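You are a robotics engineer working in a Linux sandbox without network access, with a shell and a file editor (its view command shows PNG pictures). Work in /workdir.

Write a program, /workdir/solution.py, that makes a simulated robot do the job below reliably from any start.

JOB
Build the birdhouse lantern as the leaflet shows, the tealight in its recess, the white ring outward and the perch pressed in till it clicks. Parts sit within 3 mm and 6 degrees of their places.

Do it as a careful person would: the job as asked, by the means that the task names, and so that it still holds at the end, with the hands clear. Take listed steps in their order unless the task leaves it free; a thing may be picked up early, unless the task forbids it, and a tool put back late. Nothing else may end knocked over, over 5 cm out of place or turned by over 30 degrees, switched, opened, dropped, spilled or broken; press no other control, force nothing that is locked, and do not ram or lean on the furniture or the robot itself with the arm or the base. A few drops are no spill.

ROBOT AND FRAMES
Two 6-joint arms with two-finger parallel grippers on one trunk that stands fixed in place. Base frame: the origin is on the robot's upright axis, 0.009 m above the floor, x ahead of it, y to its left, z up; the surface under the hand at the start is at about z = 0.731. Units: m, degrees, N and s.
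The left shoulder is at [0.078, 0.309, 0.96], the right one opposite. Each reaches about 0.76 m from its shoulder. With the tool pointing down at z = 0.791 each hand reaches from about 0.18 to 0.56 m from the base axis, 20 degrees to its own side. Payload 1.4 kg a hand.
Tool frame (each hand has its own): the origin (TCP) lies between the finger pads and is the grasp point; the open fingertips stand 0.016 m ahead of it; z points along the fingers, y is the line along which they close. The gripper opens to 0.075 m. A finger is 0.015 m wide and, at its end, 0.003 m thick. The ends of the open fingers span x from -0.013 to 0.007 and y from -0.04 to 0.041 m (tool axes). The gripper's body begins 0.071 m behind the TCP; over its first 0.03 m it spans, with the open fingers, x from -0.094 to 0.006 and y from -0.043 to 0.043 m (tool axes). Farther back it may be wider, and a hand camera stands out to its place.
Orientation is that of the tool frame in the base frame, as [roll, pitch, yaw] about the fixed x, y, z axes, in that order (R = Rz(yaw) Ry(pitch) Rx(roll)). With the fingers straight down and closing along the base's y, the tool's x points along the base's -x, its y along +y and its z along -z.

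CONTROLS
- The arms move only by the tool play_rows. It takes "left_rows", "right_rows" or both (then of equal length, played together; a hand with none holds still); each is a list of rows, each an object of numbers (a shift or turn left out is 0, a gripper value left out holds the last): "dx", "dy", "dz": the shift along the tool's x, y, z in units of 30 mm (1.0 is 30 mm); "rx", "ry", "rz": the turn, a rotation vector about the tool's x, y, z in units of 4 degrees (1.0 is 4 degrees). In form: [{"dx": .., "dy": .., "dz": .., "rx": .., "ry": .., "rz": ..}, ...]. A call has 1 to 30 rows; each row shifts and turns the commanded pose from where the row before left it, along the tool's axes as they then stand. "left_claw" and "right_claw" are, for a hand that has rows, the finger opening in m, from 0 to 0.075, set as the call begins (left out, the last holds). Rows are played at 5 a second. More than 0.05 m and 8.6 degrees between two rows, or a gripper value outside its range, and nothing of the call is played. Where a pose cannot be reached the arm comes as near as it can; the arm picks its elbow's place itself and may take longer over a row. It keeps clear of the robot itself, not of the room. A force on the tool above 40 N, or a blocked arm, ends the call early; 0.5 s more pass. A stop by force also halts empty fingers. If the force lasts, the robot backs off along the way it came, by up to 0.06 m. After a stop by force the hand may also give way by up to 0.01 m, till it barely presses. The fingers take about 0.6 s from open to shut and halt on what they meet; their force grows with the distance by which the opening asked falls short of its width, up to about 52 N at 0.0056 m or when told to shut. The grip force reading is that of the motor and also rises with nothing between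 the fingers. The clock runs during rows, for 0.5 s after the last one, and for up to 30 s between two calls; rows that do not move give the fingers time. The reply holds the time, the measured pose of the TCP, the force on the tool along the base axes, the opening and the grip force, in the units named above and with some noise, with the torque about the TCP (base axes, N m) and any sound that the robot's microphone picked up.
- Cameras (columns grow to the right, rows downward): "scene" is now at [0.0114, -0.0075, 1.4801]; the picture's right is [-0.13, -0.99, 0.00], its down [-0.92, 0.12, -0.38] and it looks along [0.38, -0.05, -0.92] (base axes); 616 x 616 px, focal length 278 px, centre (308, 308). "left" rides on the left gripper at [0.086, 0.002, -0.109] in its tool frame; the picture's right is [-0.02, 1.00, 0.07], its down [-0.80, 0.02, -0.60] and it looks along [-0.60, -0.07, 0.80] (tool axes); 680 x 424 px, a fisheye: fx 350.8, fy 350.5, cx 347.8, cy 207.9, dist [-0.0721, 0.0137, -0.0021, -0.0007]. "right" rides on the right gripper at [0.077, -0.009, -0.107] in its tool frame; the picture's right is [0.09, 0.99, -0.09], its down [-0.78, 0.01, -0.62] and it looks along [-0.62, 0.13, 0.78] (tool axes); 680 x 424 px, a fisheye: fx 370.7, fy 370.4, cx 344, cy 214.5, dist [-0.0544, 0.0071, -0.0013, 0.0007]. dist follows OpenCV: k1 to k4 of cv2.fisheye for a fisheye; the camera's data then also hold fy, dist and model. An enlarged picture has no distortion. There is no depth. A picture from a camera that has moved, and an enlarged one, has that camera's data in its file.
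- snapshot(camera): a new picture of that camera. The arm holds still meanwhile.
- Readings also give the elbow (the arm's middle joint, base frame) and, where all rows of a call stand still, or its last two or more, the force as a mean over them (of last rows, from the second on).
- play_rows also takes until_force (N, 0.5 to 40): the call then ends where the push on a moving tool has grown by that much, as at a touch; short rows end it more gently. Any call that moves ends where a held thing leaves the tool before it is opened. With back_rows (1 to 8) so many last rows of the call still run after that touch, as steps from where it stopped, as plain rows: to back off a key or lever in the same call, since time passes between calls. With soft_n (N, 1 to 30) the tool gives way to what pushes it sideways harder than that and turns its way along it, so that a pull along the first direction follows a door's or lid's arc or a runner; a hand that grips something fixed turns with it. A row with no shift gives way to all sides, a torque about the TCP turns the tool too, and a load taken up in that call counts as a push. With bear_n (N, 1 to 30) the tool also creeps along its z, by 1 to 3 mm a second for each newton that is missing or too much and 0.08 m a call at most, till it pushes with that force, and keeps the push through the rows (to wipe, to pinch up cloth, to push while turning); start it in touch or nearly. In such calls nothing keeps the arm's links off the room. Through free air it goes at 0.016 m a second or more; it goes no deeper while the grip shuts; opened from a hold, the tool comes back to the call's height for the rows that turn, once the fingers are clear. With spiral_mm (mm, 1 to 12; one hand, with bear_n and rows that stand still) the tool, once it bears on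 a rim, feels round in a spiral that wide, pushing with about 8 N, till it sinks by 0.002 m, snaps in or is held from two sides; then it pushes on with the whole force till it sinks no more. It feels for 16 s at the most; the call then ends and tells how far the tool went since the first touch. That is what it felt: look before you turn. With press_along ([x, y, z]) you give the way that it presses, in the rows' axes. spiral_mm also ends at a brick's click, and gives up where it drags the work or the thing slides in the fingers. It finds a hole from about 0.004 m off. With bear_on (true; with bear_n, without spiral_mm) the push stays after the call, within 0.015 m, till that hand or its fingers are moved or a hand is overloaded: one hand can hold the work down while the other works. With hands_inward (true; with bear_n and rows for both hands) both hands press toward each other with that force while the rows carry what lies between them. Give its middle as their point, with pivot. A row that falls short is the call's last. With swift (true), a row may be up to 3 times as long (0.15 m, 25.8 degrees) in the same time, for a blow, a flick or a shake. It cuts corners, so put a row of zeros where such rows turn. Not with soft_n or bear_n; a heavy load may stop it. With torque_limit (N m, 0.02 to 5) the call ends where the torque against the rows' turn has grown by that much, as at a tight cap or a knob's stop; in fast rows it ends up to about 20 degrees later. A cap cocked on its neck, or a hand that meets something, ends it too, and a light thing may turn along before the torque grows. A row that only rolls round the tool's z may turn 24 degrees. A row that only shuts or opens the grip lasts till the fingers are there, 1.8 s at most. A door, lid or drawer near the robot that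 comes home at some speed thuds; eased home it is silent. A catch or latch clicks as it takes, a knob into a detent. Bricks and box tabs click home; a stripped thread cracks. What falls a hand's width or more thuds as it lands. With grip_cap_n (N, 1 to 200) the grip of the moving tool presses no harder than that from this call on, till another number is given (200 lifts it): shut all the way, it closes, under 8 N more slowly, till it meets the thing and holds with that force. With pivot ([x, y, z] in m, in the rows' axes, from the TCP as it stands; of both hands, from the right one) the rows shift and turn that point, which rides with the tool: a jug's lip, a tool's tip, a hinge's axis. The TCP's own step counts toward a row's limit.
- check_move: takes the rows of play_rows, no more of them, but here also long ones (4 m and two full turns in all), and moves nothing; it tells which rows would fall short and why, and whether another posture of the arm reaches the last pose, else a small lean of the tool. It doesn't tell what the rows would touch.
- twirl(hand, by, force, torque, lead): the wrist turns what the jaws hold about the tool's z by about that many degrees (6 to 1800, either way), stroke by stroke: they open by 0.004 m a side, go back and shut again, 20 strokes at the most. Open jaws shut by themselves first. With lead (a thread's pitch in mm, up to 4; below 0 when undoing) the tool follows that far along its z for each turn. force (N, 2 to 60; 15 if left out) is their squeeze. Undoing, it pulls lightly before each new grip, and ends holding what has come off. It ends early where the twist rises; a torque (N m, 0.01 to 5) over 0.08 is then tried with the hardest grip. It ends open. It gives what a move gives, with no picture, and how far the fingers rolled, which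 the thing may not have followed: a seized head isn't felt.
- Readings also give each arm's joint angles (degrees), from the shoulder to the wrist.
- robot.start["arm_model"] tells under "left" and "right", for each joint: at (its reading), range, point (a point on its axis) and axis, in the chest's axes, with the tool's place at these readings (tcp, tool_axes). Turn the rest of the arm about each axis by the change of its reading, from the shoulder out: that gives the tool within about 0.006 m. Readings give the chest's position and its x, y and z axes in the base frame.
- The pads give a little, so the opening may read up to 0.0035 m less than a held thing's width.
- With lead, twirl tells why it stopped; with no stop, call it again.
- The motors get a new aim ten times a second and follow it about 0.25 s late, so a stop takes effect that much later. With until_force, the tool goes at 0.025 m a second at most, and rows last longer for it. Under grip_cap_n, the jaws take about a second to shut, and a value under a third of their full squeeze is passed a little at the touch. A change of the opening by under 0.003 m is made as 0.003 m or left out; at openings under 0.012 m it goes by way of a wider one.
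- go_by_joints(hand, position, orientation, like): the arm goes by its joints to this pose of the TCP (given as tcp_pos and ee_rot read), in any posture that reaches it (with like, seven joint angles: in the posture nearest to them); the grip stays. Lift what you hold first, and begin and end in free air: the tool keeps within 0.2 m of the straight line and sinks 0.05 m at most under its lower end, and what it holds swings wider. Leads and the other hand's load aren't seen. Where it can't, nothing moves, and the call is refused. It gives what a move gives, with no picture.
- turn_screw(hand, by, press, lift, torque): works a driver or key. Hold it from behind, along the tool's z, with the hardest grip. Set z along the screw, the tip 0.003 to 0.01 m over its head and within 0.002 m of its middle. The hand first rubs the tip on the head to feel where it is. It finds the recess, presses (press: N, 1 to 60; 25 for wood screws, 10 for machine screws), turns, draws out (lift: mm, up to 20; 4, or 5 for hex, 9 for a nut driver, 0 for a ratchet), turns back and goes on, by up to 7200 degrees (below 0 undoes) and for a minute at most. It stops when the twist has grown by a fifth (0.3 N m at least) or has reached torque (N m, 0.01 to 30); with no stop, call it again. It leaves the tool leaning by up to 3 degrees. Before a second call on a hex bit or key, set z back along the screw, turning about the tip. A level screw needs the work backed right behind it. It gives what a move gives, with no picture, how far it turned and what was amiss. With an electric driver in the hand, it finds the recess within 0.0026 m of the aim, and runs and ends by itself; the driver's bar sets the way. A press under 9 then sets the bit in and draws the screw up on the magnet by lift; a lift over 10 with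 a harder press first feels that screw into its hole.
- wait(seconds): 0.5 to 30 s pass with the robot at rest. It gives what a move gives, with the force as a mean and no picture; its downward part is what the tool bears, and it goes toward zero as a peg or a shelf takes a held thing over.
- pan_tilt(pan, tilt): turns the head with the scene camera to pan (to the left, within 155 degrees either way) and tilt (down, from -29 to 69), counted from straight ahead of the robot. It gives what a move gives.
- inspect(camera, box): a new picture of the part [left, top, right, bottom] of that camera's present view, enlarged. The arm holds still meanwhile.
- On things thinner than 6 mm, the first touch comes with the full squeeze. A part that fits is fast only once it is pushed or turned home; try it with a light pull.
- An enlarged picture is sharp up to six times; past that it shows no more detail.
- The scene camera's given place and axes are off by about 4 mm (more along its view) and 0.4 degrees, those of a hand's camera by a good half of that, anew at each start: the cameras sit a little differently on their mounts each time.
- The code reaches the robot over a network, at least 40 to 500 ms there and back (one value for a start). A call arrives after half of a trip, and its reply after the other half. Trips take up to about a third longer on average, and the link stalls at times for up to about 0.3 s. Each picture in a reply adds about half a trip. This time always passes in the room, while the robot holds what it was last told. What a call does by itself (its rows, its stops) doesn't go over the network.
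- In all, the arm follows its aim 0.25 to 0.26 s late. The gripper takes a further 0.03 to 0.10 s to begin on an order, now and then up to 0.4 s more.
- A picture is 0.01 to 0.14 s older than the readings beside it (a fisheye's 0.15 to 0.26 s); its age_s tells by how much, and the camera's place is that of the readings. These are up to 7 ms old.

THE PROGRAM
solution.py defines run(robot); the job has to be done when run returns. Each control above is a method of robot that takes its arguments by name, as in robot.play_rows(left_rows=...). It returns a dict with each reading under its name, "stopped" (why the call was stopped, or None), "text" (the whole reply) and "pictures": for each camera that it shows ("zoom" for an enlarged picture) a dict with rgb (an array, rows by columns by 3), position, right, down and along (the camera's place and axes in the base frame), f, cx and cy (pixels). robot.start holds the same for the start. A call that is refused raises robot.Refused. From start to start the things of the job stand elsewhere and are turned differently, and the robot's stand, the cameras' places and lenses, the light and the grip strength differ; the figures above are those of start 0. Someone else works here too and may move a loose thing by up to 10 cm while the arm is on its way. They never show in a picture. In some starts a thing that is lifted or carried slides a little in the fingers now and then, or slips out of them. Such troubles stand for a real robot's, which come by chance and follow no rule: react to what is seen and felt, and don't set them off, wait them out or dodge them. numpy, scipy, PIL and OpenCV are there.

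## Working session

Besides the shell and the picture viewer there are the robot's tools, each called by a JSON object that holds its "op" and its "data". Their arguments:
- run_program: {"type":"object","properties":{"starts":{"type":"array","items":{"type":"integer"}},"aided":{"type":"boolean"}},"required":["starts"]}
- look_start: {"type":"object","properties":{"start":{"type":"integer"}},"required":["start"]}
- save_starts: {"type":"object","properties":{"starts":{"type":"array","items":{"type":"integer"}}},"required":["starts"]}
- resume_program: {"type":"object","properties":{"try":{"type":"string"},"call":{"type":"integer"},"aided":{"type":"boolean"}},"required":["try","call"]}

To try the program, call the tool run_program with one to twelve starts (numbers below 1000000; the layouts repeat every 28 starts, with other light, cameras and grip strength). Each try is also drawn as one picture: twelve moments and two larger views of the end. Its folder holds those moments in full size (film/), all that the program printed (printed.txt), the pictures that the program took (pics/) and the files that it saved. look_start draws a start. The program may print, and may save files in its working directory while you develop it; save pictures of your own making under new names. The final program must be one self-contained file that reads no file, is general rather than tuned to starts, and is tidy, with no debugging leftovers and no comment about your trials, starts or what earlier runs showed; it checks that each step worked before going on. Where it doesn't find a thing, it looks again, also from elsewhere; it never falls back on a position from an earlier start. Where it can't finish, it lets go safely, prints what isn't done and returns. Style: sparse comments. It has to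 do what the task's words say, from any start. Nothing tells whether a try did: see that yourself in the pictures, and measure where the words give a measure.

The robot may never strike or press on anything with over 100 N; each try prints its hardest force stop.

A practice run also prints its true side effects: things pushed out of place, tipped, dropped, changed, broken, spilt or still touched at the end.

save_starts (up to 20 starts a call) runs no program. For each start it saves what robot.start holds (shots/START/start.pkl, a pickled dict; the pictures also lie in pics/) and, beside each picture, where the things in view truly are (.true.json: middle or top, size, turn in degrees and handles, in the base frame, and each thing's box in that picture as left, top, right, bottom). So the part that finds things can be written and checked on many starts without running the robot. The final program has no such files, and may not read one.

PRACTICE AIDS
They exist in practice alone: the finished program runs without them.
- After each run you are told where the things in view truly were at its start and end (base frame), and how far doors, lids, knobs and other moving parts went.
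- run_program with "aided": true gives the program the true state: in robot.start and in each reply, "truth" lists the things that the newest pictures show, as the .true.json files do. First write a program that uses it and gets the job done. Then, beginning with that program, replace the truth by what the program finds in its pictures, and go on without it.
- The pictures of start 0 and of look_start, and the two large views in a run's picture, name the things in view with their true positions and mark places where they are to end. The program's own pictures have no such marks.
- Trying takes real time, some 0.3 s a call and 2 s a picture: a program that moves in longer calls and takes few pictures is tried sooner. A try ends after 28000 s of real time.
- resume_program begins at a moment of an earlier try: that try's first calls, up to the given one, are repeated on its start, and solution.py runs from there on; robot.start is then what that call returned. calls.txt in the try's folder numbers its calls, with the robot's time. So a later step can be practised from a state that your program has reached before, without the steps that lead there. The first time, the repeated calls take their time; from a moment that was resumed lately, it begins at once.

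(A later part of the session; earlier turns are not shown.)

```bash
cd /workdir && cat src/b_shape.py src/c_kit.py src/d_fit.py
```

```text
# ---------------------------------------------------------------- solids

def oblong(a, b, radius=0.0, centre=(0, 0)):
    signs = np.array([(1, 1), (-1, 1), (-1, -1), (1, -1)])
    arc = np.linspace(0, np.pi / 2, 5 if radius else 1)
    return np.array([sign * (np.array([a, b]) / 2 - radius) + centre
                     + radius * np.array([np.cos(t + k * np.pi / 2), np.sin(t + k * np.pi / 2)])
                     for k, sign in enumerate(signs) for t in arc])


def ring(diameter, centre=(0, 0), sides=24):
    t = np.arange(sides) * 2 * np.pi / sides
    return np.c_[np.cos(t), np.sin(t)] * diameter / 2 + centre


class Prism:
    """An outline (mm, anticlockwise) drawn out from low to high along the third of its axes."""

    def __init__(self, outline, low, high, colour=None, axes=np.eye(3)):
        self.outline, self.axes, self.colour = np.asarray(outline, float) / 1000, np.asarray(axes, float), colour
        self.low = np.r_[self.outline.min(0), low / 1000]
        self.high = np.r_[self.outline.max(0), high / 1000]
        self.cell = max((self.high - self.low)[:2].max() / 700, 5e-5)
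        cells = (self.outline - self.low[:2]) / self.cell + 2
        mask = np.zeros(np.ceil(cells.max(0)[::-1] + 3).astype(int), np.uint8)
        cv2.fillPoly(mask, [np.round(cells * 16).astype(np.int32)], 1, shift=4)
        inner, outer = (cv2.distanceTransform(m, cv2.DIST_L2, 5) for m in (mask, 1 - mask))
        self.field = np.where(mask, 1 - inner, outer) * self.cell

    def distance(self, points):
        p = points @ self.axes.T
        near = np.clip(p[..., :2], self.low[:2], self.high[:2])
        i = ((near - self.low[:2]) / self.cell + 2.5).astype(int)
        flat, beyond = self.field[i[..., 1], i[..., 0]], norm(p[..., :2] - near)
        flat = np.where(beyond > 0, np.hypot(np.maximum(flat, 0), beyond), flat)
        along = np.maximum(self.low[2] - p[..., 2], p[..., 2] - self.high[2])
        return np.minimum(np.maximum(flat, along), 0) + np.hypot(np.maximum(flat, 0), np.maximum(along, 0))

    def chords(self, start, step):
        """Where the lines start + t * step enter and leave the prism's box, for t in 0..1."""
        o, d = start @ self.axes.T, step @ self.axes.T
        d = np.where(abs(d) < 1e-9, 1e-9, d)
        a, b = (self.low - o) / d, (self.high - o) / d
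        return np.maximum(np.minimum(a, b).max(-1), 0), np.minimum(np.maximum(a, b).min(-1), 1)

    def edges(self, hollow=False, piece=0.005):
        """Short pieces of the edges: middle, half length as a vector, and both faces' normals."""
        corners = np.c_[self.outline, np.zeros(len(self.outline))]
        sides = np.roll(corners, -1, 0) - corners
        normals = unit(np.cross(sides, Z)) * (-1 if hollow else 1)
        lines = []
        for k, (p, side, n) in enumerate(zip(corners, sides, normals)):
            lines += [(p + Z * self.low[2], side, n, -Z), (p + Z * self.high[2], side, n, Z),
                      (p + Z * self.low[2], Z * (self.high[2] - self.low[2]), n, normals[k - 1])]
        pieces = []
        for p, side, a, b in lines:
            count = max(1, round(norm(side) / piece))
            pieces += [(p + side * (k + 0.5) / count, side / count / 2, a, b) for k in range(count)]
        return np.array(pieces) @ self.axes


class Shape:
    """Prisms joined together, less those that are cut out of them."""

    def __init__(self, solids, cuts=()):
        self.solids, self.cuts = solids, cuts
        groups = [p.edges() for p in solids] + [p.edges(hollow=True) for p in cuts]
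        colours = np.repeat([str(p.colour) for p in (*solids, *cuts)], [len(g) for g in groups])
        edges = np.concatenate(groups)
        keep = abs(self.distance(edges[:, 0])) < 4e-4
        self.edges, self.colours = edges[keep], colours[keep]
        ends = np.concatenate([self.edges[:, 0] + sign * self.edges[:, 1] for sign in (1, -1)])
        self.low, self.high = ends.min(0), ends.max(0)
        self.corners = np.array(list(itertools.product(*zip(self.low, self.high))))
        self.points = ends[np.unique(np.round(ends / 0.008), axis=0, return_index=True)[1]]

    def distance(self, points):
        d = np.min([p.distance(points) for p in self.solids], 0)
        return np.max([d] + [-p.distance(points) for p in self.cuts], 0)

    def hides(self, points, eye):
        hidden = np.zeros(len(points), bool)
        for prism in self.solids:
            enter, leave = prism.chords(points, eye - points)
            k = np.flatnonzero((leave > enter) & ~hidden)
            if len(k):
                t = enter[k, None] + (leave - enter)[k, None] * np.linspace(0.02, 0.98, 14)
                probes = points[k, None] + t[..., None] * (eye - points)[k, None]
                hidden[k] = self.distance(probes).min(1) < -2.5e-4
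        return hidden


class Part(Body):
    """A thing in the room. Its shape has the nominal size, which scale turns into the real one."""

    def __init__(self, kind, seat, scale=1.0, parent=None):
        super().__init__(seat, parent)
        self.kind, self.shape, self.scale = kind, SHAPES[kind], scale
        self.home, self.source, self.lost = None, None, False

    def lose(self):
        self.ride(None)
        self.home, self.lost = None, True

    def at(self, T):
        return Part(self.kind, T, self.scale)

    def rescale(self, factor, eye):
        """Changes size and distance together, so that the part looks the same from eye."""
        centre = np.zeros(3) if self.parent else eye
        self.seat, self.scale = shifted(self.seat, (self.seat[:3, 3] - centre) * (factor - 1)), self.scale * factor
        if self.home is not None:
            self.home = pose(self.home[:3, 3] * factor, self.home[:3, :3])

    def place(self, local):
        return apply(self.T, np.asarray(local) * self.scale)

    def local(self, points):
        T = self.T
        return (points - T[:3, 3]) @ (T[:3, :3] / self.scale)

    def distance(self, points, within=0.09):
        """Distances to the surface, as far as they are within that range."""
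        local = self.local(points)
        near = np.all((local > self.shape.low - within) & (local < self.shape.high + within), -1)
        found = np.full(near.shape, within)
        if near.any():
            found[near] = np.minimum(self.shape.distance(local[near]) * self.scale, within)
        return found

    def hides(self, points, eye):
        return self.shape.hides(self.local(points), self.local(eye))

    @property
    def corners(self):
        return self.place(self.shape.corners)

    @property
    def middle(self):
        return self.corners.mean(0)


# ---------------------------------------------------------------- the kit, at nominal size (mm)

SIDEWAYS, LENGTHWAYS = np.array([X, Z, -Y]), np.array([Y, Z, X])
SOCKETS = [(50, 42), (-50, 42), (-50, -42), (50, -42)]
RACK_SOCKETS = [(-80, -33), (-80, 33), (-20, -33), (-20, 33)]
RACK_SLOTS = [(-56, -32), (56, -32), (-56, 32), (56, 32)]
GABLE = [(-44, 0), (44, 0), (44, 93.1), (0, 124), (-44, 93.1)]
POST = [(-10, -10), (10, -10), (10, -2.5), (5.4, -2.5), (5.4, 2.5), (10, 2.5), (10, 10), (2.5, 10), (2.5, 5.4),
        (-2.5, 5.4), (-2.5, 10), (-10, 10)]
SLOPES = [(-75.8, 5.6), (-75.8, 0), (0, 53.1), (75.8, 0), (75.8, 5.6), (0, 58.8)]
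BIRD = [(-30.1, 39.6), (-28, 34.3), (-24.5, 27.8), (-19.5, 21.6), (-14, 17.3), (-9, 15.1), (-2.5, 14.2), (4, 14.9), (9, 16.9),
        (14, 20.6), (17.8, 25.8), (20, 32.3), (20.8, 38.3), (19.5, 42.8), (16, 46.3), (11.3, 48), (7, 46.8), (3.6, 43.3),
        (1, 38.6), (-1.5, 35.1), (-5, 33.3), (-10, 32.9), (-16, 33.9), (-22, 36.3), (-27, 39)]
WING = [(-16.3, 28), (-13, 24), (-7.5, 20.7), (-3.5, 19.7), (1.5, 21.6), (7.2, 25.8), (5, 28.2), (-1.5, 30.2), (-13, 29.3)]
FINGER_FACE = [(6.3, -58), (6.3, 12), (4.3, 14), (-1.7, 14), (-9.1, 11.5), (-27.7, -9), (-52.7, -31), (-94, -58)]
FINGER_BACK = [(3.6, -55), (23.9, -55), (6.3, -11), (2.8, 12), (0.2, 14), (0, 12)]
LEAFLET_FACE = np.array([X, [0, 0.5, 0.866], [0, -0.866, 0.5]])


def heart(height):
    t = np.linspace(2 * np.pi, 0, 28, endpoint=False)
    up = 13 * np.cos(t) - 5 * np.cos(2 * t) - 2 * np.cos(3 * t) - np.cos(4 * t)
    return np.c_[16 * np.sin(t) ** 3, up] * 1.06 + (0, height)


def board(outline, colour=None, half=2.0):
    return Prism(outline, -half, half, colour, SIDEWAYS)


def rod(diameter, sides, low, high, colour=None):
    return Prism(ring(diameter, sides=sides), low, high, colour, LENGTHWAYS)


def finger(side):
    splay = turn(np.array([2.9, 0, -0.25]) * side * DEG)
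    return Shape([Prism(FINGER_FACE, *sorted((-0.5 * side, -2.1 * side)), None, SIDEWAYS @ splay.T),
                  Prism(FINGER_BACK, *sorted((4.3 * side, 6.8 * side)), None, [side * Y, Z, side * X])])


SHAPES = {
    "floor": Shape([Prism(oblong(150, 134, 7), 0, 16, "brown")],
                   [Prism(oblong(13.3, 13.3, centre=c), 3.6, 16) for c in SOCKETS] + [Prism(ring(41), 10.5, 16)]),
    "post rack": Shape([Prism(oblong(210, 110, 6), 0, 16)],
                       [Prism(oblong(13.3, 13.3, centre=c), 3.6, 16) for c in RACK_SOCKETS]
                       + [Prism(ring(7.4, (60, 0), 12), 6, 16)]),
    "wall rack": Shape([Prism(oblong(220, 110, 6), 0, 19)], [Prism(oblong(93, 5.5, centre=c), 5, 19) for c in RACK_SLOTS]),
    "tealight": Shape([Prism(ring(38), 0, 18.6, "white"), Prism(ring(8, sides=12), 21, 29, "yellow"),
                       Prism(ring(2.5, sides=6), 33, 36)]),
    "post": Shape([Prism(POST, 0, 80), Prism(oblong(11.6, 11.6), -11, 0)]),
    "low wall": Shape([board(oblong(72.4, 80, centre=(0, 40)), "teal")], [board(heart(48))]),
    "gable wall": Shape([board(GABLE, "green")], [board(heart(68))]),
    "entrance wall": Shape([board(GABLE, "yellow")], [board(ring(28.4, (0, 72))), board(ring(6.2, (0, 40), 12))]),
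    "perch": Shape([rod(5.45, 12, 0, 6.3), rod(3.6, 12, 6.3, 7.3), rod(16.3, 6, -3.5, -0.55, "red"), rod(15.2, 6, -4.1, 0, "red"),
                    rod(8.2, 12, -24, -4.1), rod(16.15, 6, -39.6, -24.6, "red"), rod(14.9, 6, -40.2, -24, "red")]),
    "roof": Shape([board(SLOPES, "red", 61.8), Prism(oblong(16, 125.8), 53.8, 74.2, "white")],
                  [Prism(ring(7, sides=12), 62, 74.2)]),
    "bird": Shape([board(BIRD, "blue", 6.3), board(WING, None, 6.6), board([(20, 36), (26.3, 38.2), (20, 40.6)], None, 2.5),
                   Prism(ring(6, sides=12), 0, 11), Prism(ring(13, sides=12), 11, 16)]),
    "leaflet": Shape([Prism(oblong(440, 322, centre=(0, 161)), -3, 0, "white", LEAFLET_FACE)],
                     [Prism(oblong(420, 139, centre=(0, up)), -0.5, 0, None, LEAFLET_FACE) for up in (80, 219)]),
    "plate": Shape([Prism(oblong(300, 820), 810, 893), Prism(oblong(80, 80, centre=(-30, 0)), 893, 1400)]),
    "finger": finger(1),
    "thumb": finger(-1),
    "palm": Shape([Prism(oblong(100, 90, centre=(-44, 0)), -88, -57), Prism(ring(60, (-44, 0), 12), -195, -88),
                   Prism(oblong(30, 36, centre=(-80, 0)), -112, -88), Prism(oblong(90, 18, centre=(30, 0)), -128, -112),
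                   Prism(oblong(36, 44, centre=(96, 0)), -144, -112)]),
}
SYMMETRY = {"floor": 180, "roof": 180, "gable wall": 180, "low wall": 180, "post rack": 180, "tealight": 15}


def spot(x, y, z, yaw, scale):
    return upright(np.array([x, y, z]) * scale / 1000, yaw * DEG)


# ---------------------------------------------------------------- fitting shapes to pictures

# hue, its range (degrees), and the least and most saturation
COLOURS = {"red": (0, 16, 0.52, 1), "yellow": (45, 14, 0.62, 1), "green": (103, 25, 0.4, 1), "teal": (166, 24, 0.35, 1),
           "blue": (218, 18, 0.38, 1), "brown": (20, 13, 0.3, 0.62), "white": (0, 180, 0, 0.42)}


def paint_map(rgb, colour):
    hue, reach, pale, full = COLOURS[colour]
    h, s, v = np.moveaxis(cv2.cvtColor(rgb.astype(np.float32) / 255, cv2.COLOR_RGB2HSV), -1, 0)
    if colour == "white":
        return np.clip((full - s) / 0.35, 0, 1) * np.clip((v - 0.35) / 0.55, 0, 1)
    light = 0.78 if colour == "brown" else 1
    misses = [(abs(wrap(h - hue, 360)) - reach) / 10, (pale - s) / 0.12, (s - full) / 0.12, (0.15 - v) / 0.1, (v - light) / 0.2]
    return np.clip(1 - np.max(misses, 0), 0, 1)


def sample(image, uv):
    flat = uv.reshape(len(uv), -1, 2).astype(np.float32)
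    values = cv2.remap(image, flat, None, cv2.INTER_LINEAR, borderMode=cv2.BORDER_REPLICATE)
    return values.reshape(uv.shape[:-1] + image.shape[2:])


class Track:
    """The edges of one part that one picture should show."""

    def __init__(self, view, part, blockers=(), most=None):
        self.view, self.part = view, part
        edges = part.shape.edges
        sight = unit(part.local(view.origin) - edges[:, 0])
        along, a, b = np.einsum("ni,nki->kn", sight, unit(edges[:, 1:]))
        sharp = (edges[:, 2] * edges[:, 3]).sum(1) < 0.8
        k = np.flatnonzero(np.where(sharp, np.maximum(a, b) > 0.05, a * b < 0) & (abs(along) < 0.98))
        k = k[view.sees(part.place(edges[k, 0]), 2)]
        if most and len(k):
            run = np.cumsum(norm(edges[k, 1]))
            k = k[np.unique(np.searchsorted(run, np.arange(most) * 0.618 % 1 * run[-1]))]
        for other in blockers:
            k = k[~other.hides(part.place(edges[k, 0]), view.origin)]
        self.edges, self.outline, self.colours = edges[k], (a * b < 0)[k], part.shape.colours[k]
        self.density = view.density(part.middle)
        self.support, self.extent = 0.0, (2 * norm(edges[k, 1]) * np.sqrt(1 - along[k] ** 2)).sum()

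    def image_edges(self):
        """Pixels of the edge pieces, their half lengths, and normals that point off the part."""
        middle, half, a, b = self.edges.transpose(1, 0, 2)
        uv, end, outside = self.view.project(self.part.place([middle, middle + half, middle + 1e-4 * (a + b)]))
        normal = unit(end - uv)[:, ::-1] * (1, -1)
        return uv, end - uv, normal * np.where((normal * (outside - uv)).sum(1) < 0, -1, 1)[:, None]

    def search(self, spread):
        """Looks across each edge piece for changes of colour, about spread (m) to either side."""
        self.spread = max(spread * self.density, 0.8)
        self.uv, half, self.normal = self.image_edges()
        step = max(0.5, self.spread / 6)
        count = int(3 * self.spread / step) + 4
        steps = np.arange(-count, count + 1) * step
        probes = (self.uv[:, None, None] + steps[:, None, None] * self.normal[:, None, None]
                  + np.linspace(-0.7, 0.7, 5)[:, None] * half[:, None, None])
        profile = sample(self.view.colours, probes).mean(2)
        slope = norm(profile[:, 2:] - profile[:, :-2])
        before, here, after = slope[:, :-2], slope[:, 1:-1], slope[:, 2:]
        peak = (here >= before) & (here > after)
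        self.offsets = steps[2:-2] + step / 2 * (after - before) / np.maximum(2 * here - before - after, 1e-6) * peak
        self.strength = peak * here ** 2 / (here ** 2 + 2.5 ** 2) * np.sqrt(np.minimum(here, 30) / 30)
        self.length = np.minimum(norm(half) / self.density / 0.0025, 1)

    def misses(self):
        """How far each piece is from its likeliest edge, and the weight of that."""
        moved = self.view.project(self.part.place(self.edges[:, 0])) - self.uv
        misses = self.offsets - (moved * self.normal).sum(1)[:, None]
        odds = self.strength * np.exp(-0.5 * (misses / self.spread) ** 2)
        self.hits = np.minimum(odds.max(1) / 0.3, 1)
        self.support = np.average(self.hits, weights=self.length)
        share = odds.max(1) / (odds.sum(1) + 0.08)
        weights = share * self.length / (self.spread ** 2 + (4e-4 * self.density) ** 2)
        return misses[np.arange(len(misses)), odds.argmax(1)], weights

    def flow(self, body):
        """How the pieces move in the picture for a step of the body."""
        sign = (body in self.part.chain) - (body in self.view.chain)
        if not sign:
            return np.zeros((len(self.edges), 2, 6))
        points = self.part.place(self.edges[:, 0])
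        moved = self.view.project(points + 1e-5 * np.eye(3)[:, None]) - self.view.project(points)
        pull = sign * moved.transpose(1, 2, 0) / 1e-5
        return np.concatenate([pull, np.cross((points - body.origin)[:, None], pull)], -1)

    def rates(self, body):
        return np.einsum("ni,nij->nj", self.normal, self.flow(body))

    def paint(self):
        """The share of the outline that has the part's own colour just inside it."""
        uv, _, normal = self.image_edges()
        inside = uv - normal * max(1.5, 0.0012 * self.density)
        shares = [np.maximum(paint_map(sample(self.view.rgb, inside[None, k]), colour)[0], 0.6 * (colour == "white"))
                  for colour in COLOURS if (k := self.outline & (self.colours == colour)).any()]
        return np.concatenate(shares).mean() if shares else 1.0


def fit(tracks, doubts, spreads, homes=None):
    """Moves the bodies in doubts till the tracks lie on their pictures' edges; gives their new covariance.

    A key of doubts is a body, or a tuple of bodies that share a covariance. homes holds the seats that the doubts
    are centred on, where these aren't the present ones.
    """
    bodies = [body for key in doubts for body in (key if isinstance(key, tuple) else [key])]
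    homes = [Body((homes or {}).get(b, b.seat), b.parent) for b in bodies]
    H = prior = np.linalg.inv(block_diag(*doubts.values()))
    tracks = [t for t in tracks if len(t.edges)]
    for spread in spreads if tracks else ():
        for track in tracks:
            track.search(spread / 1000)
        J = np.vstack([np.hstack([t.rates(b) for b in bodies]) for t in tracks])
        for _ in range(4):
            miss, weights = np.hstack([t.misses() for t in tracks])
            away = gap(np.array([home.T for home in homes]), np.array([b.T for b in bodies])).ravel()
            H = prior + J.T @ (J * weights[:, None])
            for body, step in zip(bodies, np.linalg.solve(H, J.T @ (weights * miss) - prior @ away).reshape(-1, 6)):
                body.put(nudged(body.T, step))
    return np.linalg.inv(H)


def harmonics(double):
    return np.stack([double.real, double.imag, (double ** 2).real, (double ** 2).imag])


class Chart:
    """A picture's edge directions and paints, prepared for sliding outlines over them."""

    def __init__(self, view):
        self.view = view
        gx, gy = (cv2.Sobel(view.colours, cv2.CV_32F, *d, scale=1 / 8) for d in ((1, 0), (0, 1)))
        double = ((gx + 1j * gy) ** 2).sum(-1)
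        power = abs(double)
        weight = power / (power + 3.0 ** 2) * (np.minimum(power, 400) / 400) ** 0.15
        layers = [*(harmonics(double / (power + 1e-6)) * weight), *(paint_map(view.rgb, c) for c in COLOURS)]
        self.layers = np.array([cv2.GaussianBlur(layer, (0, 0), 1.2) for layer in layers], np.float32)
        self.padded, self.border, self.spots = self.layers, 0, {}

    def slide(self, tracks, reach):
        """How well the tracks agree with the picture at each shift of up to reach pixels."""
        if self.border < 2 * reach:
            self.border = 2 * reach + 8
            self.padded = np.pad(self.layers, ((0, 0), (self.border,) * 2, (self.border,) * 2))
        windows = sliding_window_view(self.padded, (2 * reach + 1,) * 2, (1, 2))
        terms = []
        for track in tracks:
            uv, _, normal = track.image_edges()
            for layer, weights in enumerate(harmonics((normal @ (1, 1j)) ** 2)):
                terms.append(np.c_[np.full(len(uv), layer), uv, weights / 2])
            for layer, colour in enumerate(COLOURS, 4):
                k = track.outline & (track.colours == colour)
                for side, weight in ((-1.5, 0.6), (2.5, -0.3)) if k.any() else ():
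                    terms.append(np.c_[np.full(k.sum(), layer), uv[k] + side * normal[k], np.full(k.sum(), weight)])
        terms = np.concatenate(terms)
        terms = terms[np.all((terms[:, 1:3] > -reach) & (terms[:, 1:3] < self.view.size - 1 + reach), 1)]
        layer, u, v = np.round(terms[:, :3] + np.array([0, 1, 1]) * (self.border - reach)).astype(int).T
        total = np.tensordot(terms[:, 3].astype(np.float32), windows[layer, v, u], 1)
        return total / max(sum(len(t.edges) for t in tracks), 30)

    def patches(self, colour, width, count=400):
        """The pixels where the clearest patches of that colour and about that width are."""
        if (colour, width) not in self.spots:
            paint = self.layers[4 + list(COLOURS).index(colour)]
            scores = cv2.GaussianBlur(paint, (0, 0), 0.3 * width) - 0.9 * cv2.GaussianBlur(paint, (0, 0), 0.7 * width)
            v, u = np.nonzero((scores >= cv2.dilate(scores, np.ones((7, 7), np.uint8))) & (scores > 0.03))
            self.spots[colour, width] = np.c_[u, v][np.argsort(-scores[v, u])[:count]]
        return self.spots[colour, width]


@functools.lru_cache(5)
def chart_of(view, factor):
    return Chart(view.shrunk(factor))


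def search(view, parts, body, doubt, blockers=(), span=100):
    """Tries the poses of body that its doubt allows, with the parts about span pixels wide; gives the best score."""
    corners = np.concatenate([p.corners for p in parts])
    width = norm(np.ptp(corners, axis=0)) * 0.75 * view.density(corners.mean(0))
    factor = min(2 ** (round(2 * np.log2(span / width)) / 2), 1)
    chart, home = chart_of(view, factor), body.T
    tracks = [t for p in parts if len((t := Track(chart.view, p, blockers, 30 + 60 // len(parts))).edges)]
    if sum(len(t.edges) for t in tracks) < 6:
        return 0.0
    root = np.linalg.cholesky(doubt)
    flow = np.concatenate([t.flow(body) for t in tracks]) @ root
    shift = flow.mean(0)
    gain = shift.T @ np.linalg.inv(shift @ shift.T + 0.3 * np.eye(2))
    _, sizes, modes = np.linalg.svd((flow @ (np.eye(6) - gain @ shift)).reshape(-1, 6), full_matrices=False)
    counts = np.round(1.25 * sizes / np.sqrt(len(flow))).astype(int)
    trials = grid(*(np.arange(-n, n + 1) * 2.5 / (n + 0.5) for n in counts))
    reach = int(3 * np.linalg.norm(shift, 2)) + 2
    offsets = grid(*[np.arange(-reach, reach + 1)] * 2)[:, ::-1] @ gain.T
    results = []
    for trial in trials[norm(trials) < 2.6] @ modes @ (np.eye(6) - gain @ shift):
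        body.put(nudged(home, root @ trial))
        scores = chart.slide(tracks, reach).ravel() - 0.003 * (norm(offsets) ** 2 + trial @ trial)
        results.append((scores.max(), trial + offsets[scores.argmax()]))
    score, step = max(results, key=lambda result: result[0])
    body.put(nudged(home, root @ step))
    return score
```

```bash
cd /workdir && cat src/f_find.py src/g_site.py exp/hook.py
```

```text
# ---------------------------------------------------------------- finding things on the bench

# the colour by which a thing is spotted, and the width of that patch (m)
PATCHES = {"floor": ("brown", 0.12), "roof": ("red", 0.12), "bird": ("blue", 0.022), "perch": ("red", 0.015),
           "tealight": ("white", 0.034), "gable wall": ("green", 0.06), "entrance wall": ("yellow", 0.06),
           "low wall": ("teal", 0.06)}
FLAT = [(90, 0, 0), (-90, 0, 0)]
RESTS = {"floor": [(0, 0, 0)], "post rack": [(0, 0, 0)], "roof": [(0, 0, 0), *FLAT], "bird": [(0, 0, 0), *FLAT], "perch": [(0, 0, 0)],
         "tealight": [(0, 0, 0)], "post": [(0, 0, 0), *FLAT, (0, 90, 0), (0, -90, 0)], "low wall": FLAT[:1],
         "gable wall": FLAT[:1], "entrance wall": FLAT}
HALF_TURN = np.diag([-1.0, -1, 1, 1])
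FINE = (2, 1.2, 0.7, 0.4)
FOUND = 0.48


def overhead(views, f=700):
    """Joins pictures of the scene camera into one that looks straight down."""
    right = unit(views[0].T[:3, 0] * (1, 1, 0))
    R, size = np.column_stack([right, np.cross(-Z, right), -Z]), (int(1.8 * f), int(1.25 * f))
    centre, rgb = (size[0] / 2, size[1] + 0.12 * f), np.zeros((*size[::-1], 3), np.uint8)

    def lens(focal, middle):
        return np.array([[focal, 0, middle[0]], [0, focal, middle[1]], [0, 0, 1]])

    for view in views:
        H = lens(f, centre) @ R.T @ view.T[:3, :3] @ np.linalg.inv(lens(view.f[0], view.centre))
        cv2.warpPerspective(view.rgb, H, size, rgb, borderMode=cv2.BORDER_TRANSPARENT)
    return View(rgb, pose(views[0].origin, R), f, centre)


def likeness(tracks):
    """How well fitted tracks agree with their pictures in edges and in colour, from 0 to 1."""
    tracks = [t for t in tracks if len(t.edges)]
    total = sum(t.extent for t in tracks)
    return sum(t.support * (0.4 + 0.6 * t.paint()) * t.extent for t in tracks) / (total + 0.005)


def best_first(scored):
    return sorted(scored, key=lambda entry: -entry[0])


def print_marks(view, leaflet):
    """How much a leaflet's face looks like paper with a bold title, from 0 to 1."""
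    def face(across, up):
        return sample(view.rgb, view.project(leaflet.place(grid(across, up, [0]) @ LEAFLET_FACE / 1000))[None])[0]

    paper = np.median(face(range(-200, 200, 20), range(20, 300, 20)), 0)
    rim = np.mean(norm(face(range(-200, 200, 10), (14, 150, 286)) / paper - 1) < 0.25)
    title = face(range(-200, 0, 2), (298, 303, 308)).reshape(5, -1, 3)
    ink = np.median((title.max(-1) < 0.72 * paper.max()).mean(1))
    return min(ink / 0.25, (1 - ink) / 0.2, 1) * min(rim / 0.7, 1) * (paper.min() > 0.68 * paper.max())


def find_leaflets(view, level):
    found, leaflets = [], []
    for u, v, swing in grid(np.linspace(0.06, 0.94, 9), np.linspace(0.3, 0.55, 4), (-45, -15, 15, 45)):
        foot = view.on_level(view.size * (u, v), level)
        part = Part("leaflet", upright(foot, np.arctan2(foot[1], foot[0]) + (swing - 90) * DEG))
        found.append((search(view, [part], part, part.doubt([40, 40, 20, 0, 0, 7]), (), 60), part))
    found = [(search(view, [p], p, p.doubt([12, 12, 20, 0, 0, 3]), (), 130) * print_marks(view, p), p)
             for _, p in best_first(found)[:60]]
    for score, part in best_first(found):
        part.rescale((view.origin[2] - level) / (view.origin[2] - part.origin[2]), view.origin)
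        apart = all(norm(part.middle - p.middle) > 0.42 for p in leaflets) and norm(part.origin[:2]) > 0.5
        if score > 0.26 and apart and view.sees(part.middle):
            leaflets.append(part)
    return leaflets


def resting(kind, scale):
    """The poses in which a part can lie on the bench, the usual one first."""
    R = turn(np.array(RESTS[kind]) * DEG)
    ends = SHAPES[kind].edges[:, 0] + np.array([1, -1])[:, None, None] * SHAPES[kind].edges[:, 1]
    return pose(-(ends.reshape(-1, 3) @ R[:, 2].T).min(0)[:, None] * Z * scale, R)


def face_ring(wall, views, blockers):
    """Turns the entrance wall round if the pictures show its white ring on the other face. Tells whether it did."""
    votes = 0.0
    for view in views:
        facing = -unit(wall.local(view.origin) - Z * 0.072)[1]
        band, paint = (wall.place(np.c_[ring(size, (0, 72)), np.full(24, 2.6 * np.sign(facing))] @ SIDEWAYS / 1000)
                       for size in (35, 52))
        shown = view.sees(band) & view.sees(paint) & ~np.any([b.hides(band, view.origin) for b in blockers], 0)
        band, paint = (sample(view.rgb, view.project(points)[None]) for points in (band, paint))
        shown &= paint_map(paint, "yellow")[0] > 0.5
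        pale = band[0].min(1) / (band[0].max(1) + 1.0) - paint[0].min(1) / (paint[0].max(1) + 1.0)
        votes += (np.where(pale > 0.2, 1, -1) * shown).sum() * facing * (abs(facing) * view.density(wall.middle) > 300)
    if votes < -0.5:
        wall.seat = wall.seat @ HALF_TURN
    return votes < -0.5


def face_grooves(post, views, blockers):
    """Turns a post by quarters till the notches in its top are where the pictures show them. Tells whether it did."""
    turns, scores = [post.at(post.T @ upright(0 * Z, k * np.pi / 2)) for k in range(4)], np.array([0.8, 0, 0, 0])
    for (k, option), view in itertools.product(enumerate(turns), views):
        track = Track(view, option, [option, *(b for b in blockers if b is not post)])
        if len(track.edges) and track.density > 3000:
            track.search(0.0004)
            track.misses()
            notch = (abs(track.edges[:, 0, :2]).min(1) < 0.003) & (track.edges[:, 0, 2] > 0.0799)
            scores[k] += (track.hits[notch] - 0.6).sum()
    post.put(turns[scores.argmax()].T)
    return scores.argmax() > 0


class Survey:
    """Pictures of the bench from the scene camera, in which things are found."""

    def __init__(self, wide, tiles, level, blockers):
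        self.wide, self.tiles, self.level, self.blockers = wide, tiles, level, list(blockers)
        self.map = overhead([wide, *tiles])

    def refine(self, part, sigmas, others=(), spreads=FINE):
        tracks = [Track(tile, part, [part, *others, *self.blockers]) for tile in self.tiles]
        fit(tracks, {part: part.doubt(sigmas, None if part.parent else pose(part.middle))}, spreads)
        return likeness(tracks)

    def seeds(self, part, near):
        """Shifts that would put the part on each patch of its colour, and their spread (mm)."""
        if part.kind in PATCHES:
            (colour, width), chart = PATCHES[part.kind], chart_of(self.map, 0.5)
            uv = 2 * chart.patches(colour, width * chart.view.f[0] / (self.map.origin[2] - self.level))
            mark, spread = part.place(part.shape.edges[part.shape.colours == colour, 0].mean(0)), 6 + 150 * width
            count = 120 if colour == "white" else 14
        else:
            uv = grid(*(np.arange(60, n, 120) for n in self.map.size))
            mark, spread, count = part.middle, 25, len(uv)
        spots = self.map.on_level(uv, mark[2])
        good = np.min([norm((spots - arm_base(hand))[:, :2]) for hand in HANDS], 0) < 0.8
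        if near is not None:
            good &= norm((spots - near)[:, :2]) < 0.22
        for blocker in self.blockers:
            good &= ~blocker.hides(spots + Z * 0.015, self.map.origin)
        return spots[good][:count] - mark, spread

    def find(self, kind, scale, rests=(np.eye(4),), near=None, rise=0):
        """Matches for a thing of that kind in one of these resting poses, each with its likeness, the best first."""
        found, distinct = [], []
        for rest, yaw in itertools.product(rests, range(0, SYMMETRY.get(kind, 360), 30)):
            model = Part(kind, upright(Z * self.level, yaw * DEG) @ rest, scale)
            shifts, spread = self.seeds(model, near)
            for shift in shifts:
                part = model.at(shifted(model.T, shift))
                doubt = part.doubt([spread, spread, rise, 0, 0, 7], pose(part.middle))
                found.append((search(self.map, [part], part, doubt, [part], 70), part))
        for _, part in best_first(found):
            if len(distinct) < 8 and all(norm(part.corners - p.corners).max() > 0.006 for p in distinct):
                distinct.append(part)
        return best_first((self.refine(part, [3, 3, rise, 0, 0, 4]) * self.openness(part), part) for part in distinct)

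    def openness(self, part):
        """A factor that is below 1 for a match that would be mostly hidden."""
        shown, whole = (Track(self.map, part, [part, *blockers]).extent for blockers in (self.blockers, ()))
        return min(1.5 * shown / (whole + 0.001), 1)

    def follow(self, group):
        """Looks for a thing and what rides on it where it was, then up to a hand's length away."""
        root, home, blockers = group[0], group[0].seat, [*group, *self.blockers]
        for spread, swing in ((3, 2), (40, 10)):
            search(self.map, group, root, root.doubt([spread, spread, 0, 0, 0, swing], pose(root.middle)), blockers, 90)
            tracks = [Track(tile, part, blockers) for tile in self.tiles for part in group]
            fit(tracks, {root: root.doubt([3, 3, 0, 0, 0, 3], pose(root.middle))}, FINE)
            if likeness(tracks) > FOUND:
                return True
            root.seat = home
        return False

    def best_of(self, options, sigmas, others=()):
        return best_first((self.refine(part, sigmas, others), part) for part in options)[0]

    def post_rack(self, scale):
        """The rack and its posts, each turned as its grooves show."""
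        found = []
        for (_, match), yaw in itertools.product(self.find("post rack", scale), (0, np.pi)):
            rack = match.at(match.T @ upright(0 * Z, yaw))
            posts = [Part("post", spot(x, y, 16, 0, scale), scale, rack) for x, y in RACK_SOCKETS]
            found.append((np.mean([self.refine(post, [1, 1, 0, 0, 0, 4], [rack, *posts]) for post in posts]), rack, posts))
        score, rack, posts = best_first(found)[0]
        for post in posts:
            others = [rack, *(p for p in posts if p is not post)]
            turns = [post.at(post.T @ upright(0 * Z, k * np.pi / 2)) for k in range(4)]
            post.put(self.best_of(turns, [0.3, 0.3, 0.5, 0, 0, 2], others)[1].T)
        return score, [rack, *posts]

    def wall_rack(self, scale):
        """The rack and its walls, the entrance wall turned as its white ring shows."""
        found = []
        for (_, gable), (x, y) in itertools.product(self.find("gable wall", scale, [pose(Z * 0.005)])[:2], RACK_SLOTS):
            rack = Part("wall rack", gable.T @ inverse(spot(x, y, 5, 0, scale)), scale)
            order = (("gable wall", x, y), ("entrance wall", -x, y), ("low wall", x, -y), ("low wall", -x, -y))
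            parts = [rack] + [Part(kind, spot(a, b, 5, 0, scale), scale, rack) for kind, a, b in order]
            found.append((search(self.map, parts, rack, rack.doubt([8, 8, 0, 0, 0, 4], gable.T), parts, 130), parts))
        parts = best_first(found)[0][1]
        self.refine(parts[0], [3, 3, 0, 0, 0, 2], parts)
        for wall in parts[1:]:
            search(self.map, [wall], wall, wall.doubt([4, 0.3, 0, 3, 0, 0.5]), parts)
        score = np.mean([self.refine(wall, [2, 0.4, 0, 2, 0, 0.7], parts) for wall in parts[1:]])
        face_ring(parts[2], self.tiles, parts)
        return score, parts

    def kit(self):
        """All of the kit, the floor first."""
        eye = self.map.origin
        score, floor = self.find("floor", 1.0, rise=35)[0]
        floor.rescale((eye[2] - self.level) / (eye[2] - floor.origin[2]), eye)
        parts, scores = [floor], {"floor": score}
        for kind in ("roof", "wall rack", "post rack", "bird", "perch", "tealight"):
            if kind.endswith("rack"):
                scores[kind], group = self.wall_rack(floor.scale) if kind == "wall rack" else self.post_rack(floor.scale)
            else:
                scores[kind], *group = self.find(kind, floor.scale, resting(kind, floor.scale)[:1])[0]
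            parts += group
            self.blockers += group
        self.scores = scores
        return parts


# ---------------------------------------------------------------- keeping track of the bench

WALLS = ("low wall", "gable wall", "entrance wall")
FACINGS = {"post": face_grooves, "entrance wall": face_ring}
SEEN = 0.42


def leeway(part, factor=1.0):
    """How far a part may have strayed since it was last seen, as a covariance."""
    if isinstance(part.parent, Arm):
        return part.doubt([3, 0.4, 3, 0.9, 3.6, 0.9] if factor > 1 else [0.05] * 6, part.parent.T)
    if part.parent is None:
        return part.doubt(np.array([1, 1, 0, 0, 0, 0.08 / norm(part.shape.high - part.shape.low)]) * factor, pose(part.middle))
    sigmas = {"post": (0.3, 0.3, 0.05, 0.25, 0.25, 2), "tealight": (0.5, 0.5, 0.1, 0.1, 0.1, 0),
              "bird": (0.3, 0.3, 0.2, 1, 1, 2), "perch": (0.3, 0.2, 0.2, 2, 1, 1), "roof": (1, 1, 0.4, 0.3, 0.7, 0.7)}
    return part.doubt(np.array(sigmas.get(part.kind, (0.8, 0.3, 0.1, 0.7, 0.1, 0.4))) * factor)


class Site:
    """The robot and what it knows of the bench."""

    def __init__(self, robot):
        self.robot, self.head = robot, View.of(robot.start["pictures"]["scene"])
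        self.errors = Errors(self.head.origin)
        self.arms = tuple(Arm(hand, robot, self.errors) for hand in HANDS)
        self.arms[0].other, self.arms[1].other = self.arms[::-1]
        self.level, self.scale = 0.74, 1.0
        self.parts, self.plate, self.leaflets = [], Part("plate", np.eye(4)), []

    @property
    def things(self):
        return [*self.parts, *self.leaflets, self.plate]

    def all_of(self, kind):
        return [part for part in self.parts if part.kind == kind]

    def riders(self, body):
        return [part for part in self.parts if body in part.chain]

    def rescale(self, factor):
        eye = self.head.origin
        for part in self.parts + self.leaflets:
            if isinstance(part.parent, Arm):
                part.put(shifted(part.T, (part.origin - part.parent.lens.origin) * (factor - 1)))
                part.scale *= factor
            else:
                part.rescale(factor, eye)
        self.level, self.scale = eye[2] + (self.level - eye[2]) * factor, self.scale * factor

    def enlarge(self, arm, box):
        """An enlarged picture from the arm's camera, or with no arm from the scene camera."""
        picture = self.robot.inspect(camera=arm.hand if arm else "scene", box=[int(v) for v in box])["pictures"]["zoom"]
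        return arm.mounted(picture) if arm else View.of(picture)

    def picture(self, arm, points):
        lens = arm.lens if arm else self.head
        uv = np.clip(lens.project(points), 0, lens.size)
        half = np.clip(np.ptp(uv, axis=0).max() / 2 + (36 if arm else 7), lens.size[0] / 12, lens.size[1] / 2)
        middle = np.clip((uv.min(0) + uv.max(0)) / 2, half, lens.size - half)
        return self.enlarge(arm, np.r_[middle - half, middle + half])

    def calibrate(self, arm):
        """Finds how the hand's camera truly sits, from its view of the fingers."""
        tracks = []
        for opening in (0.02, WIDE_OPEN):
            arm.grip(opening)
            view = self.picture(arm, apply(arm.T, grid([0], (-0.05, 0.05), (-0.01, 0.02))))
            view = View(np.uint8(np.sqrt(view.rgb * 255.0)), view.seat, view.f, view.centre, None, view.parent)
            tracks += [Track(view, part, [part]) for part in hand_parts(arm.opening, arm)[:2]]
        fit(tracks, {arm.mount: arm.mount.doubt([2, 2, 3, 0.25, 0.25, 0.25], arm.lens.T)}, (2, 2, 1.5, 1, 0.6, 0.3, 0.2))

    def tracks(self, view, parts):
        blockers = [*self.things, *self.arms]
        return [t for part in parts if len((t := Track(view, part, blockers)).edges)]

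    def look(self, parts, arms, scene=True, unsure=()):
        """Fits the parts and the arms' poses to new pictures. Gives each part's likeness, if it is in sight.

        The parts in unsure are searched for some millimetres around; the others show where the cameras are.
        """
        views = []
        for arm in [None] * scene + list(arms):
            tracks = self.tracks(arm.lens if arm else self.head, parts)
            if sum(t.extent for t in tracks) > (0.02 if arm else 0.07):
                views.append(self.picture(arm, np.concatenate([t.part.place(t.edges[:, 0]) for t in tracks])))
        return self.study(views, parts, unsure)

    def study(self, views, parts, unsure):
        for part in parts:
            if part.home is not None:
                part.seat = nudged(part.home, gap(part.home, part.seat) / 2)
        before = self.errors.expect(self.arms)
        doubts = {self.arms: before} | {part: leeway(part, 3 if part in unsure else 1) for part in parts}
        focus = pose(np.mean([part.middle for part in parts], 0))
        doubts |= {view: view.doubt([0.2, 0.2, 2, 0.3, 0.3, 0], focus) for view in views if not view.parent}
        homes = {body: body.seat for body in (*self.arms, *parts, *views)}
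        views = [view for view in views if self.register(view, parts, unsure, doubts, homes)]
        for part in unsure:
            self.seek(part, views, doubts[part])
            homes[part] = part.seat
        tracks = [t for view in views for t in self.tracks(view, parts)]
        self.errors.learn(self.arms, before, fit(tracks, doubts, (1.2, 0.7, 0.4, 0.3), homes)[:12, :12])
        likenesses = {part: max(likeness([t]) for t in own) for part in parts
                      if (own := [t for t in tracks if t.part is part and t.extent > 0.02])}
        self.rescale(self.errors.take_scale())
        for arm in self.arms:
            arm.reckon()
        for part in parts:
            if part.kind in FACINGS and part.home is None and FACINGS[part.kind](part, views, [*self.things, *self.arms]):
                raise Trouble(f"the {part.kind} faces another way")
        return likenesses

    def register(self, view, parts, unsure, doubts, homes):
        """Lines a picture up with the parts that stand still in it. Tells whether it can be used."""
        arm = view.chain[-1] if view.parent else None
        outside = [p for p in parts if arm not in p.chain and (arm or not isinstance(p.parent, Arm))]
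        anchors = [p for p in outside if p not in unsure] or outside
        if not anchors:
            return True
        body = arm or anchors[0].chain[-1]
        doubt = body.doubt([2, 2, 0, 0, 0, 1], pose(anchors[0].middle))
        if arm:
            k = 6 * self.arms.index(arm)
            doubt = doubt + doubts[self.arms][k:k + 6, k:k + 6]
        for factor in (1, 4):
            search(view, anchors, body, doubt * factor, [*self.things, *self.arms])
            tracks = self.tracks(view, anchors)
            fit(tracks, {body: doubt * factor}, (2, 1.2, 0.7), homes)
            if likeness(tracks) > SEEN:
                return True
            body.seat = homes[body]
        return False

    def seek(self, part, views, doubt):
        """Searches each picture for the part and keeps the pose that suits them all best."""
        home, trials = part.seat, []
        for factor, view in [(1, None), *itertools.product((1, 12), views)]:
            if factor > 1 and best_first(trials)[0][0] > 0.66:
                break
            part.seat = home
            if view:
                search(view, [part], part, doubt * factor, [*self.things, *self.arms], 100 if factor == 1 else 70)
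            tracks = [t for v in views for t in self.tracks(v, [part])]
            fit(tracks, {part: doubt * factor}, (1.5, 0.9, 0.5), {part: home})
            trials.append((likeness(tracks) - 0.1 * (factor > 1), part.seat))
            if all(track.support > 0.87 for track in tracks):
                break
        part.seat = best_first(trials)[0][1]

    def survey(self):
        """New pictures of the whole bench."""
        wide = View.of(self.robot.snapshot(camera="scene")["pictures"]["scene"])
        corners = wide.centre + grid((-0.6, -0.21, 0.18), (-0.4, -0.01)) * wide.f
        tiles = [self.enlarge(None, np.r_[corner, corner + 0.42 * wide.f]) for corner in corners]
        return Survey(wide, tiles, self.level, [*self.leaflets, self.plate, *self.arms])

    def refind(self):
        """Checks where everything is and searches the bench for what has gone from its place."""
        survey = self.survey()
        for root in [part for part in self.parts if not part.parent and not part.lost]:
            group = sorted(self.riders(root), key=lambda part: len(part.chain))
            if survey.follow(group):
                survey.blockers += group
            else:
                root.lose()
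        for part in [part for part in self.parts if part.lost]:
            matches = survey.find(part.kind, part.scale, resting(part.kind, part.scale), part.origin)
            if part.source:
                matches.append((survey.refine(part.source, [2, 1, 0.5, 2, 1, 2]), part.source))
            for score, match in best_first(matches)[:1]:
                print('   refound', part.kind, score, match.origin, lean_of(match.T) / DEG)
                if score > FOUND:
                    part.parent, part.seat, part.lost = match.parent, match.seat, False

# ================================================================ dev hooks
import pickle, time, traceback, copyreg
np.set_printoptions(precision=4, suppress=True, linewidth=200)
def mm(g): return '[%.1f %.1f %.1f | %.1f %.1f %.1f]'%(*(g[:3]*1000),*(g[3:6]/DEG))
def freeze(o,memo):
    if isinstance(o,(Body,Errors,Site,Job,Planner)):
        if id(o) in memo: return memo[id(o)][0]
        d={'__c':type(o).__name__}; memo[id(o)]=(d,o)
        for k,v in o.__dict__.items():
            if k in('robot','colours','shape'): continue
            d[k]=cv2.imencode('.jpg',v,[1,96,cv2.IMWRITE_JPEG_SAMPLING_FACTOR,cv2.IMWRITE_JPEG_SAMPLING_FACTOR_444] if o.dist is None and (o.f[0]>340 or o.parent) else [1,10])[1] if k=='rgb' else freeze(v,memo)
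        return d
    if isinstance(o,(list,tuple)): return type(o)(freeze(v,memo) for v in o)
    return o
def thaw(d,memo,robot=None):
    if isinstance(d,dict) and '__c' in d:
        if id(d) in memo: return memo[id(d)]
        o=memo[id(d)]=object.__new__(globals()[d['__c']])
        for k,v in d.items():
            if k!='__c': setattr(o,k,thaw(v,memo,robot))
        if isinstance(o,View): View.__init__(o,cv2.imdecode(o.rgb,1),o.seat,o.f,o.centre,o.dist,o.parent)
        if isinstance(o,Part): o.__dict__={**Part(o.kind,o.seat).__dict__,**o.__dict__}
        if isinstance(o,(Arm,Site)): o.robot=robot
        return o
    if isinstance(d,(list,tuple)): return type(d)(thaw(v,memo,robot) for v in d)
    return d
LOG={'n':0,'calls':0,'t0':time.time(),'job':None}
def wrap_method(cls,name,before=None,after=None):
    old=getattr(cls,name)
    def new(self,*a,**k):
        c=before(self,*a,**k) if before else None
        r=old(self,*a,**k)
        if after: after(self,r,c,*a,**k)
        return r
    setattr(cls,name,new)
def short(p): return p.kind[:3]+('R' if 'rack' in p.kind else '')+('*' if isinstance(p.parent,Arm) else '')
def hooks():
    import builtins; f=open('log.txt','w'); globals()['print']=lambda *a,**k: builtins.print(*a,**{**k,'file':f,'flush':True})
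    def sb(s,*a,**k):
        LOG['n']+=1; pickle.dump(freeze((LOG['job'],a),{}),open('look%03d.pkl'%LOG['n'],'wb')); return [x.T for x in s.arms],{p:p.seat for p in s.parts}
    def sa(s,r,c,views,parts,unsure):
        print(' L%d c%d'%(LOG['n'],LOG['calls']),''.join(v.chain[-1].hand[0] if v.parent else 's' for v in views),' '.join('%s%.0f'%(short(p),q*100) for p,q in r.items()),
              *[x.hand[0]+mm(gap(T,x.T)) for x,T in zip(s.arms,c[0]) if norm(gap(T,x.T)[:3])>.0015],*[short(p)+mm(gap(c[1][p],p.seat)) for p in parts if p in c[1] and (p in unsure or norm(gap(c[1][p],p.seat)[:3])>.0012)])
    wrap_method(Site,'study',sb,sa)
    wrap_method(Site,'register',None,lambda s,r,c,v,*a:r or print('  view dropped',v.chain[-1].hand if v.parent else 'scene'))
    def pa(s,p,c,*a):
        G=p.grasps.T[p.holds]; pit=lambda T:round(np.degrees(np.arctan2(-T[2,0],-T[2,2])))
        print('PLAN c%d t%.0f cpu%.0f'%(LOG['calls'],time.time()-LOG['t0'],time.process_time()),p.part.kind,'%.1f'%p.cost,p.arm.hand,(p.grasps.contacts[p.holds]*1000).round().tolist(),'pitch',pit(p.part.T@G[0]),pit(p.seat.T@G[-1]),'skew',round(p.skew/DEG),'slide',p.slide,(p.seat.seat[:2,3]*1000).round())
    for name in ('put_in','recover','press'): wrap_method(Job,name,lambda s,*a:pickle.dump(freeze((s,a),{}),open('job%03d.pkl'%LOG['calls'],'wb')))
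    wrap_method(Job,'fetch',lambda s,p:pa(s,p,0))
    wrap_method(Job,'rehearse',None,lambda s,r,c,f:print('front',f,round(r,1)))
    def wa(s,r,c,arm,seat,*a,**k):
        part=arm.load; way=way_out(seat); F=np.column_stack([np.cross(Z, way), Z, way]) if part.kind == "perch" else seat.T[:3, :3]
        miss=apply(part.T, tips_of(part)) - apply(seat.T, tips_of(part))
        print('   miss',*(((miss-way*depth_of(seat))@F)*1000).round(1).tolist(),(gap(seat.T, part.T)[3:]@F/DEG).round(1).tolist(),(arm.force@F).round().astype(int).tolist())
    wrap_method(Job,'watch',None,wa)
    wrap_method(Arm,'grip',None,lambda s,r,c,o,*a:o==0 and print('  grip c%d %.1f mm %.1f N'%(LOG['calls'],s.opening*1000,r[s.hand+'_grasp_force'])))
    wrap_method(Job,'__init__',lambda s,*a:LOG.update(job=s))
class Spy:
    def __init__(self,robot): self.r=robot; self.start=robot.start; self.Refused=robot.Refused
    def __getattr__(self,n):
        def call(**k):
            r=getattr(self.r,n)(**k); LOG['calls']+=1
            odd=[l for l in r['text'].split('\n') if not l.startswith(('time','left_','right_','chest','head','left joints','right joints')) and l.strip()] if n=='play_rows' else []
            if r['stopped'] or odd: print('  !c%d'%LOG['calls'],' '.join(odd).replace('approached as far as the arm can','')[:260])
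            return r
        return call
def resumed(robot,path):
    o=thaw(pickle.load(open('/workdir/runs/'+path,'rb')),{},Spy(robot)); job=o[0] if isinstance(o,tuple) else o; LOG['job']=job
    for a in job.site.arms: a.note(robot.start)
    return job
def dump_end(job): pickle.dump(LOG.get('press'),open('press.pkl','wb')); pickle.dump(freeze(job,{}),open('end.pkl','wb')); print('END calls',LOG['calls'],'scale %.3f level %.4f'%(job.site.scale,job.site.level))
def oops():
    import sys; e=sys.exc_info()[1]; print('TROUBLE',e) if isinstance(e,Trouble) else print(traceback.format_exc()[-500:])
def run(robot):
    hooks(); job=Job(Spy(robot)); globals()['MOST_SETBACKS']=7
    try: job.build()
    except Exception: oops()
    print('UNDONE',job.undone()); dump_end(job)
```

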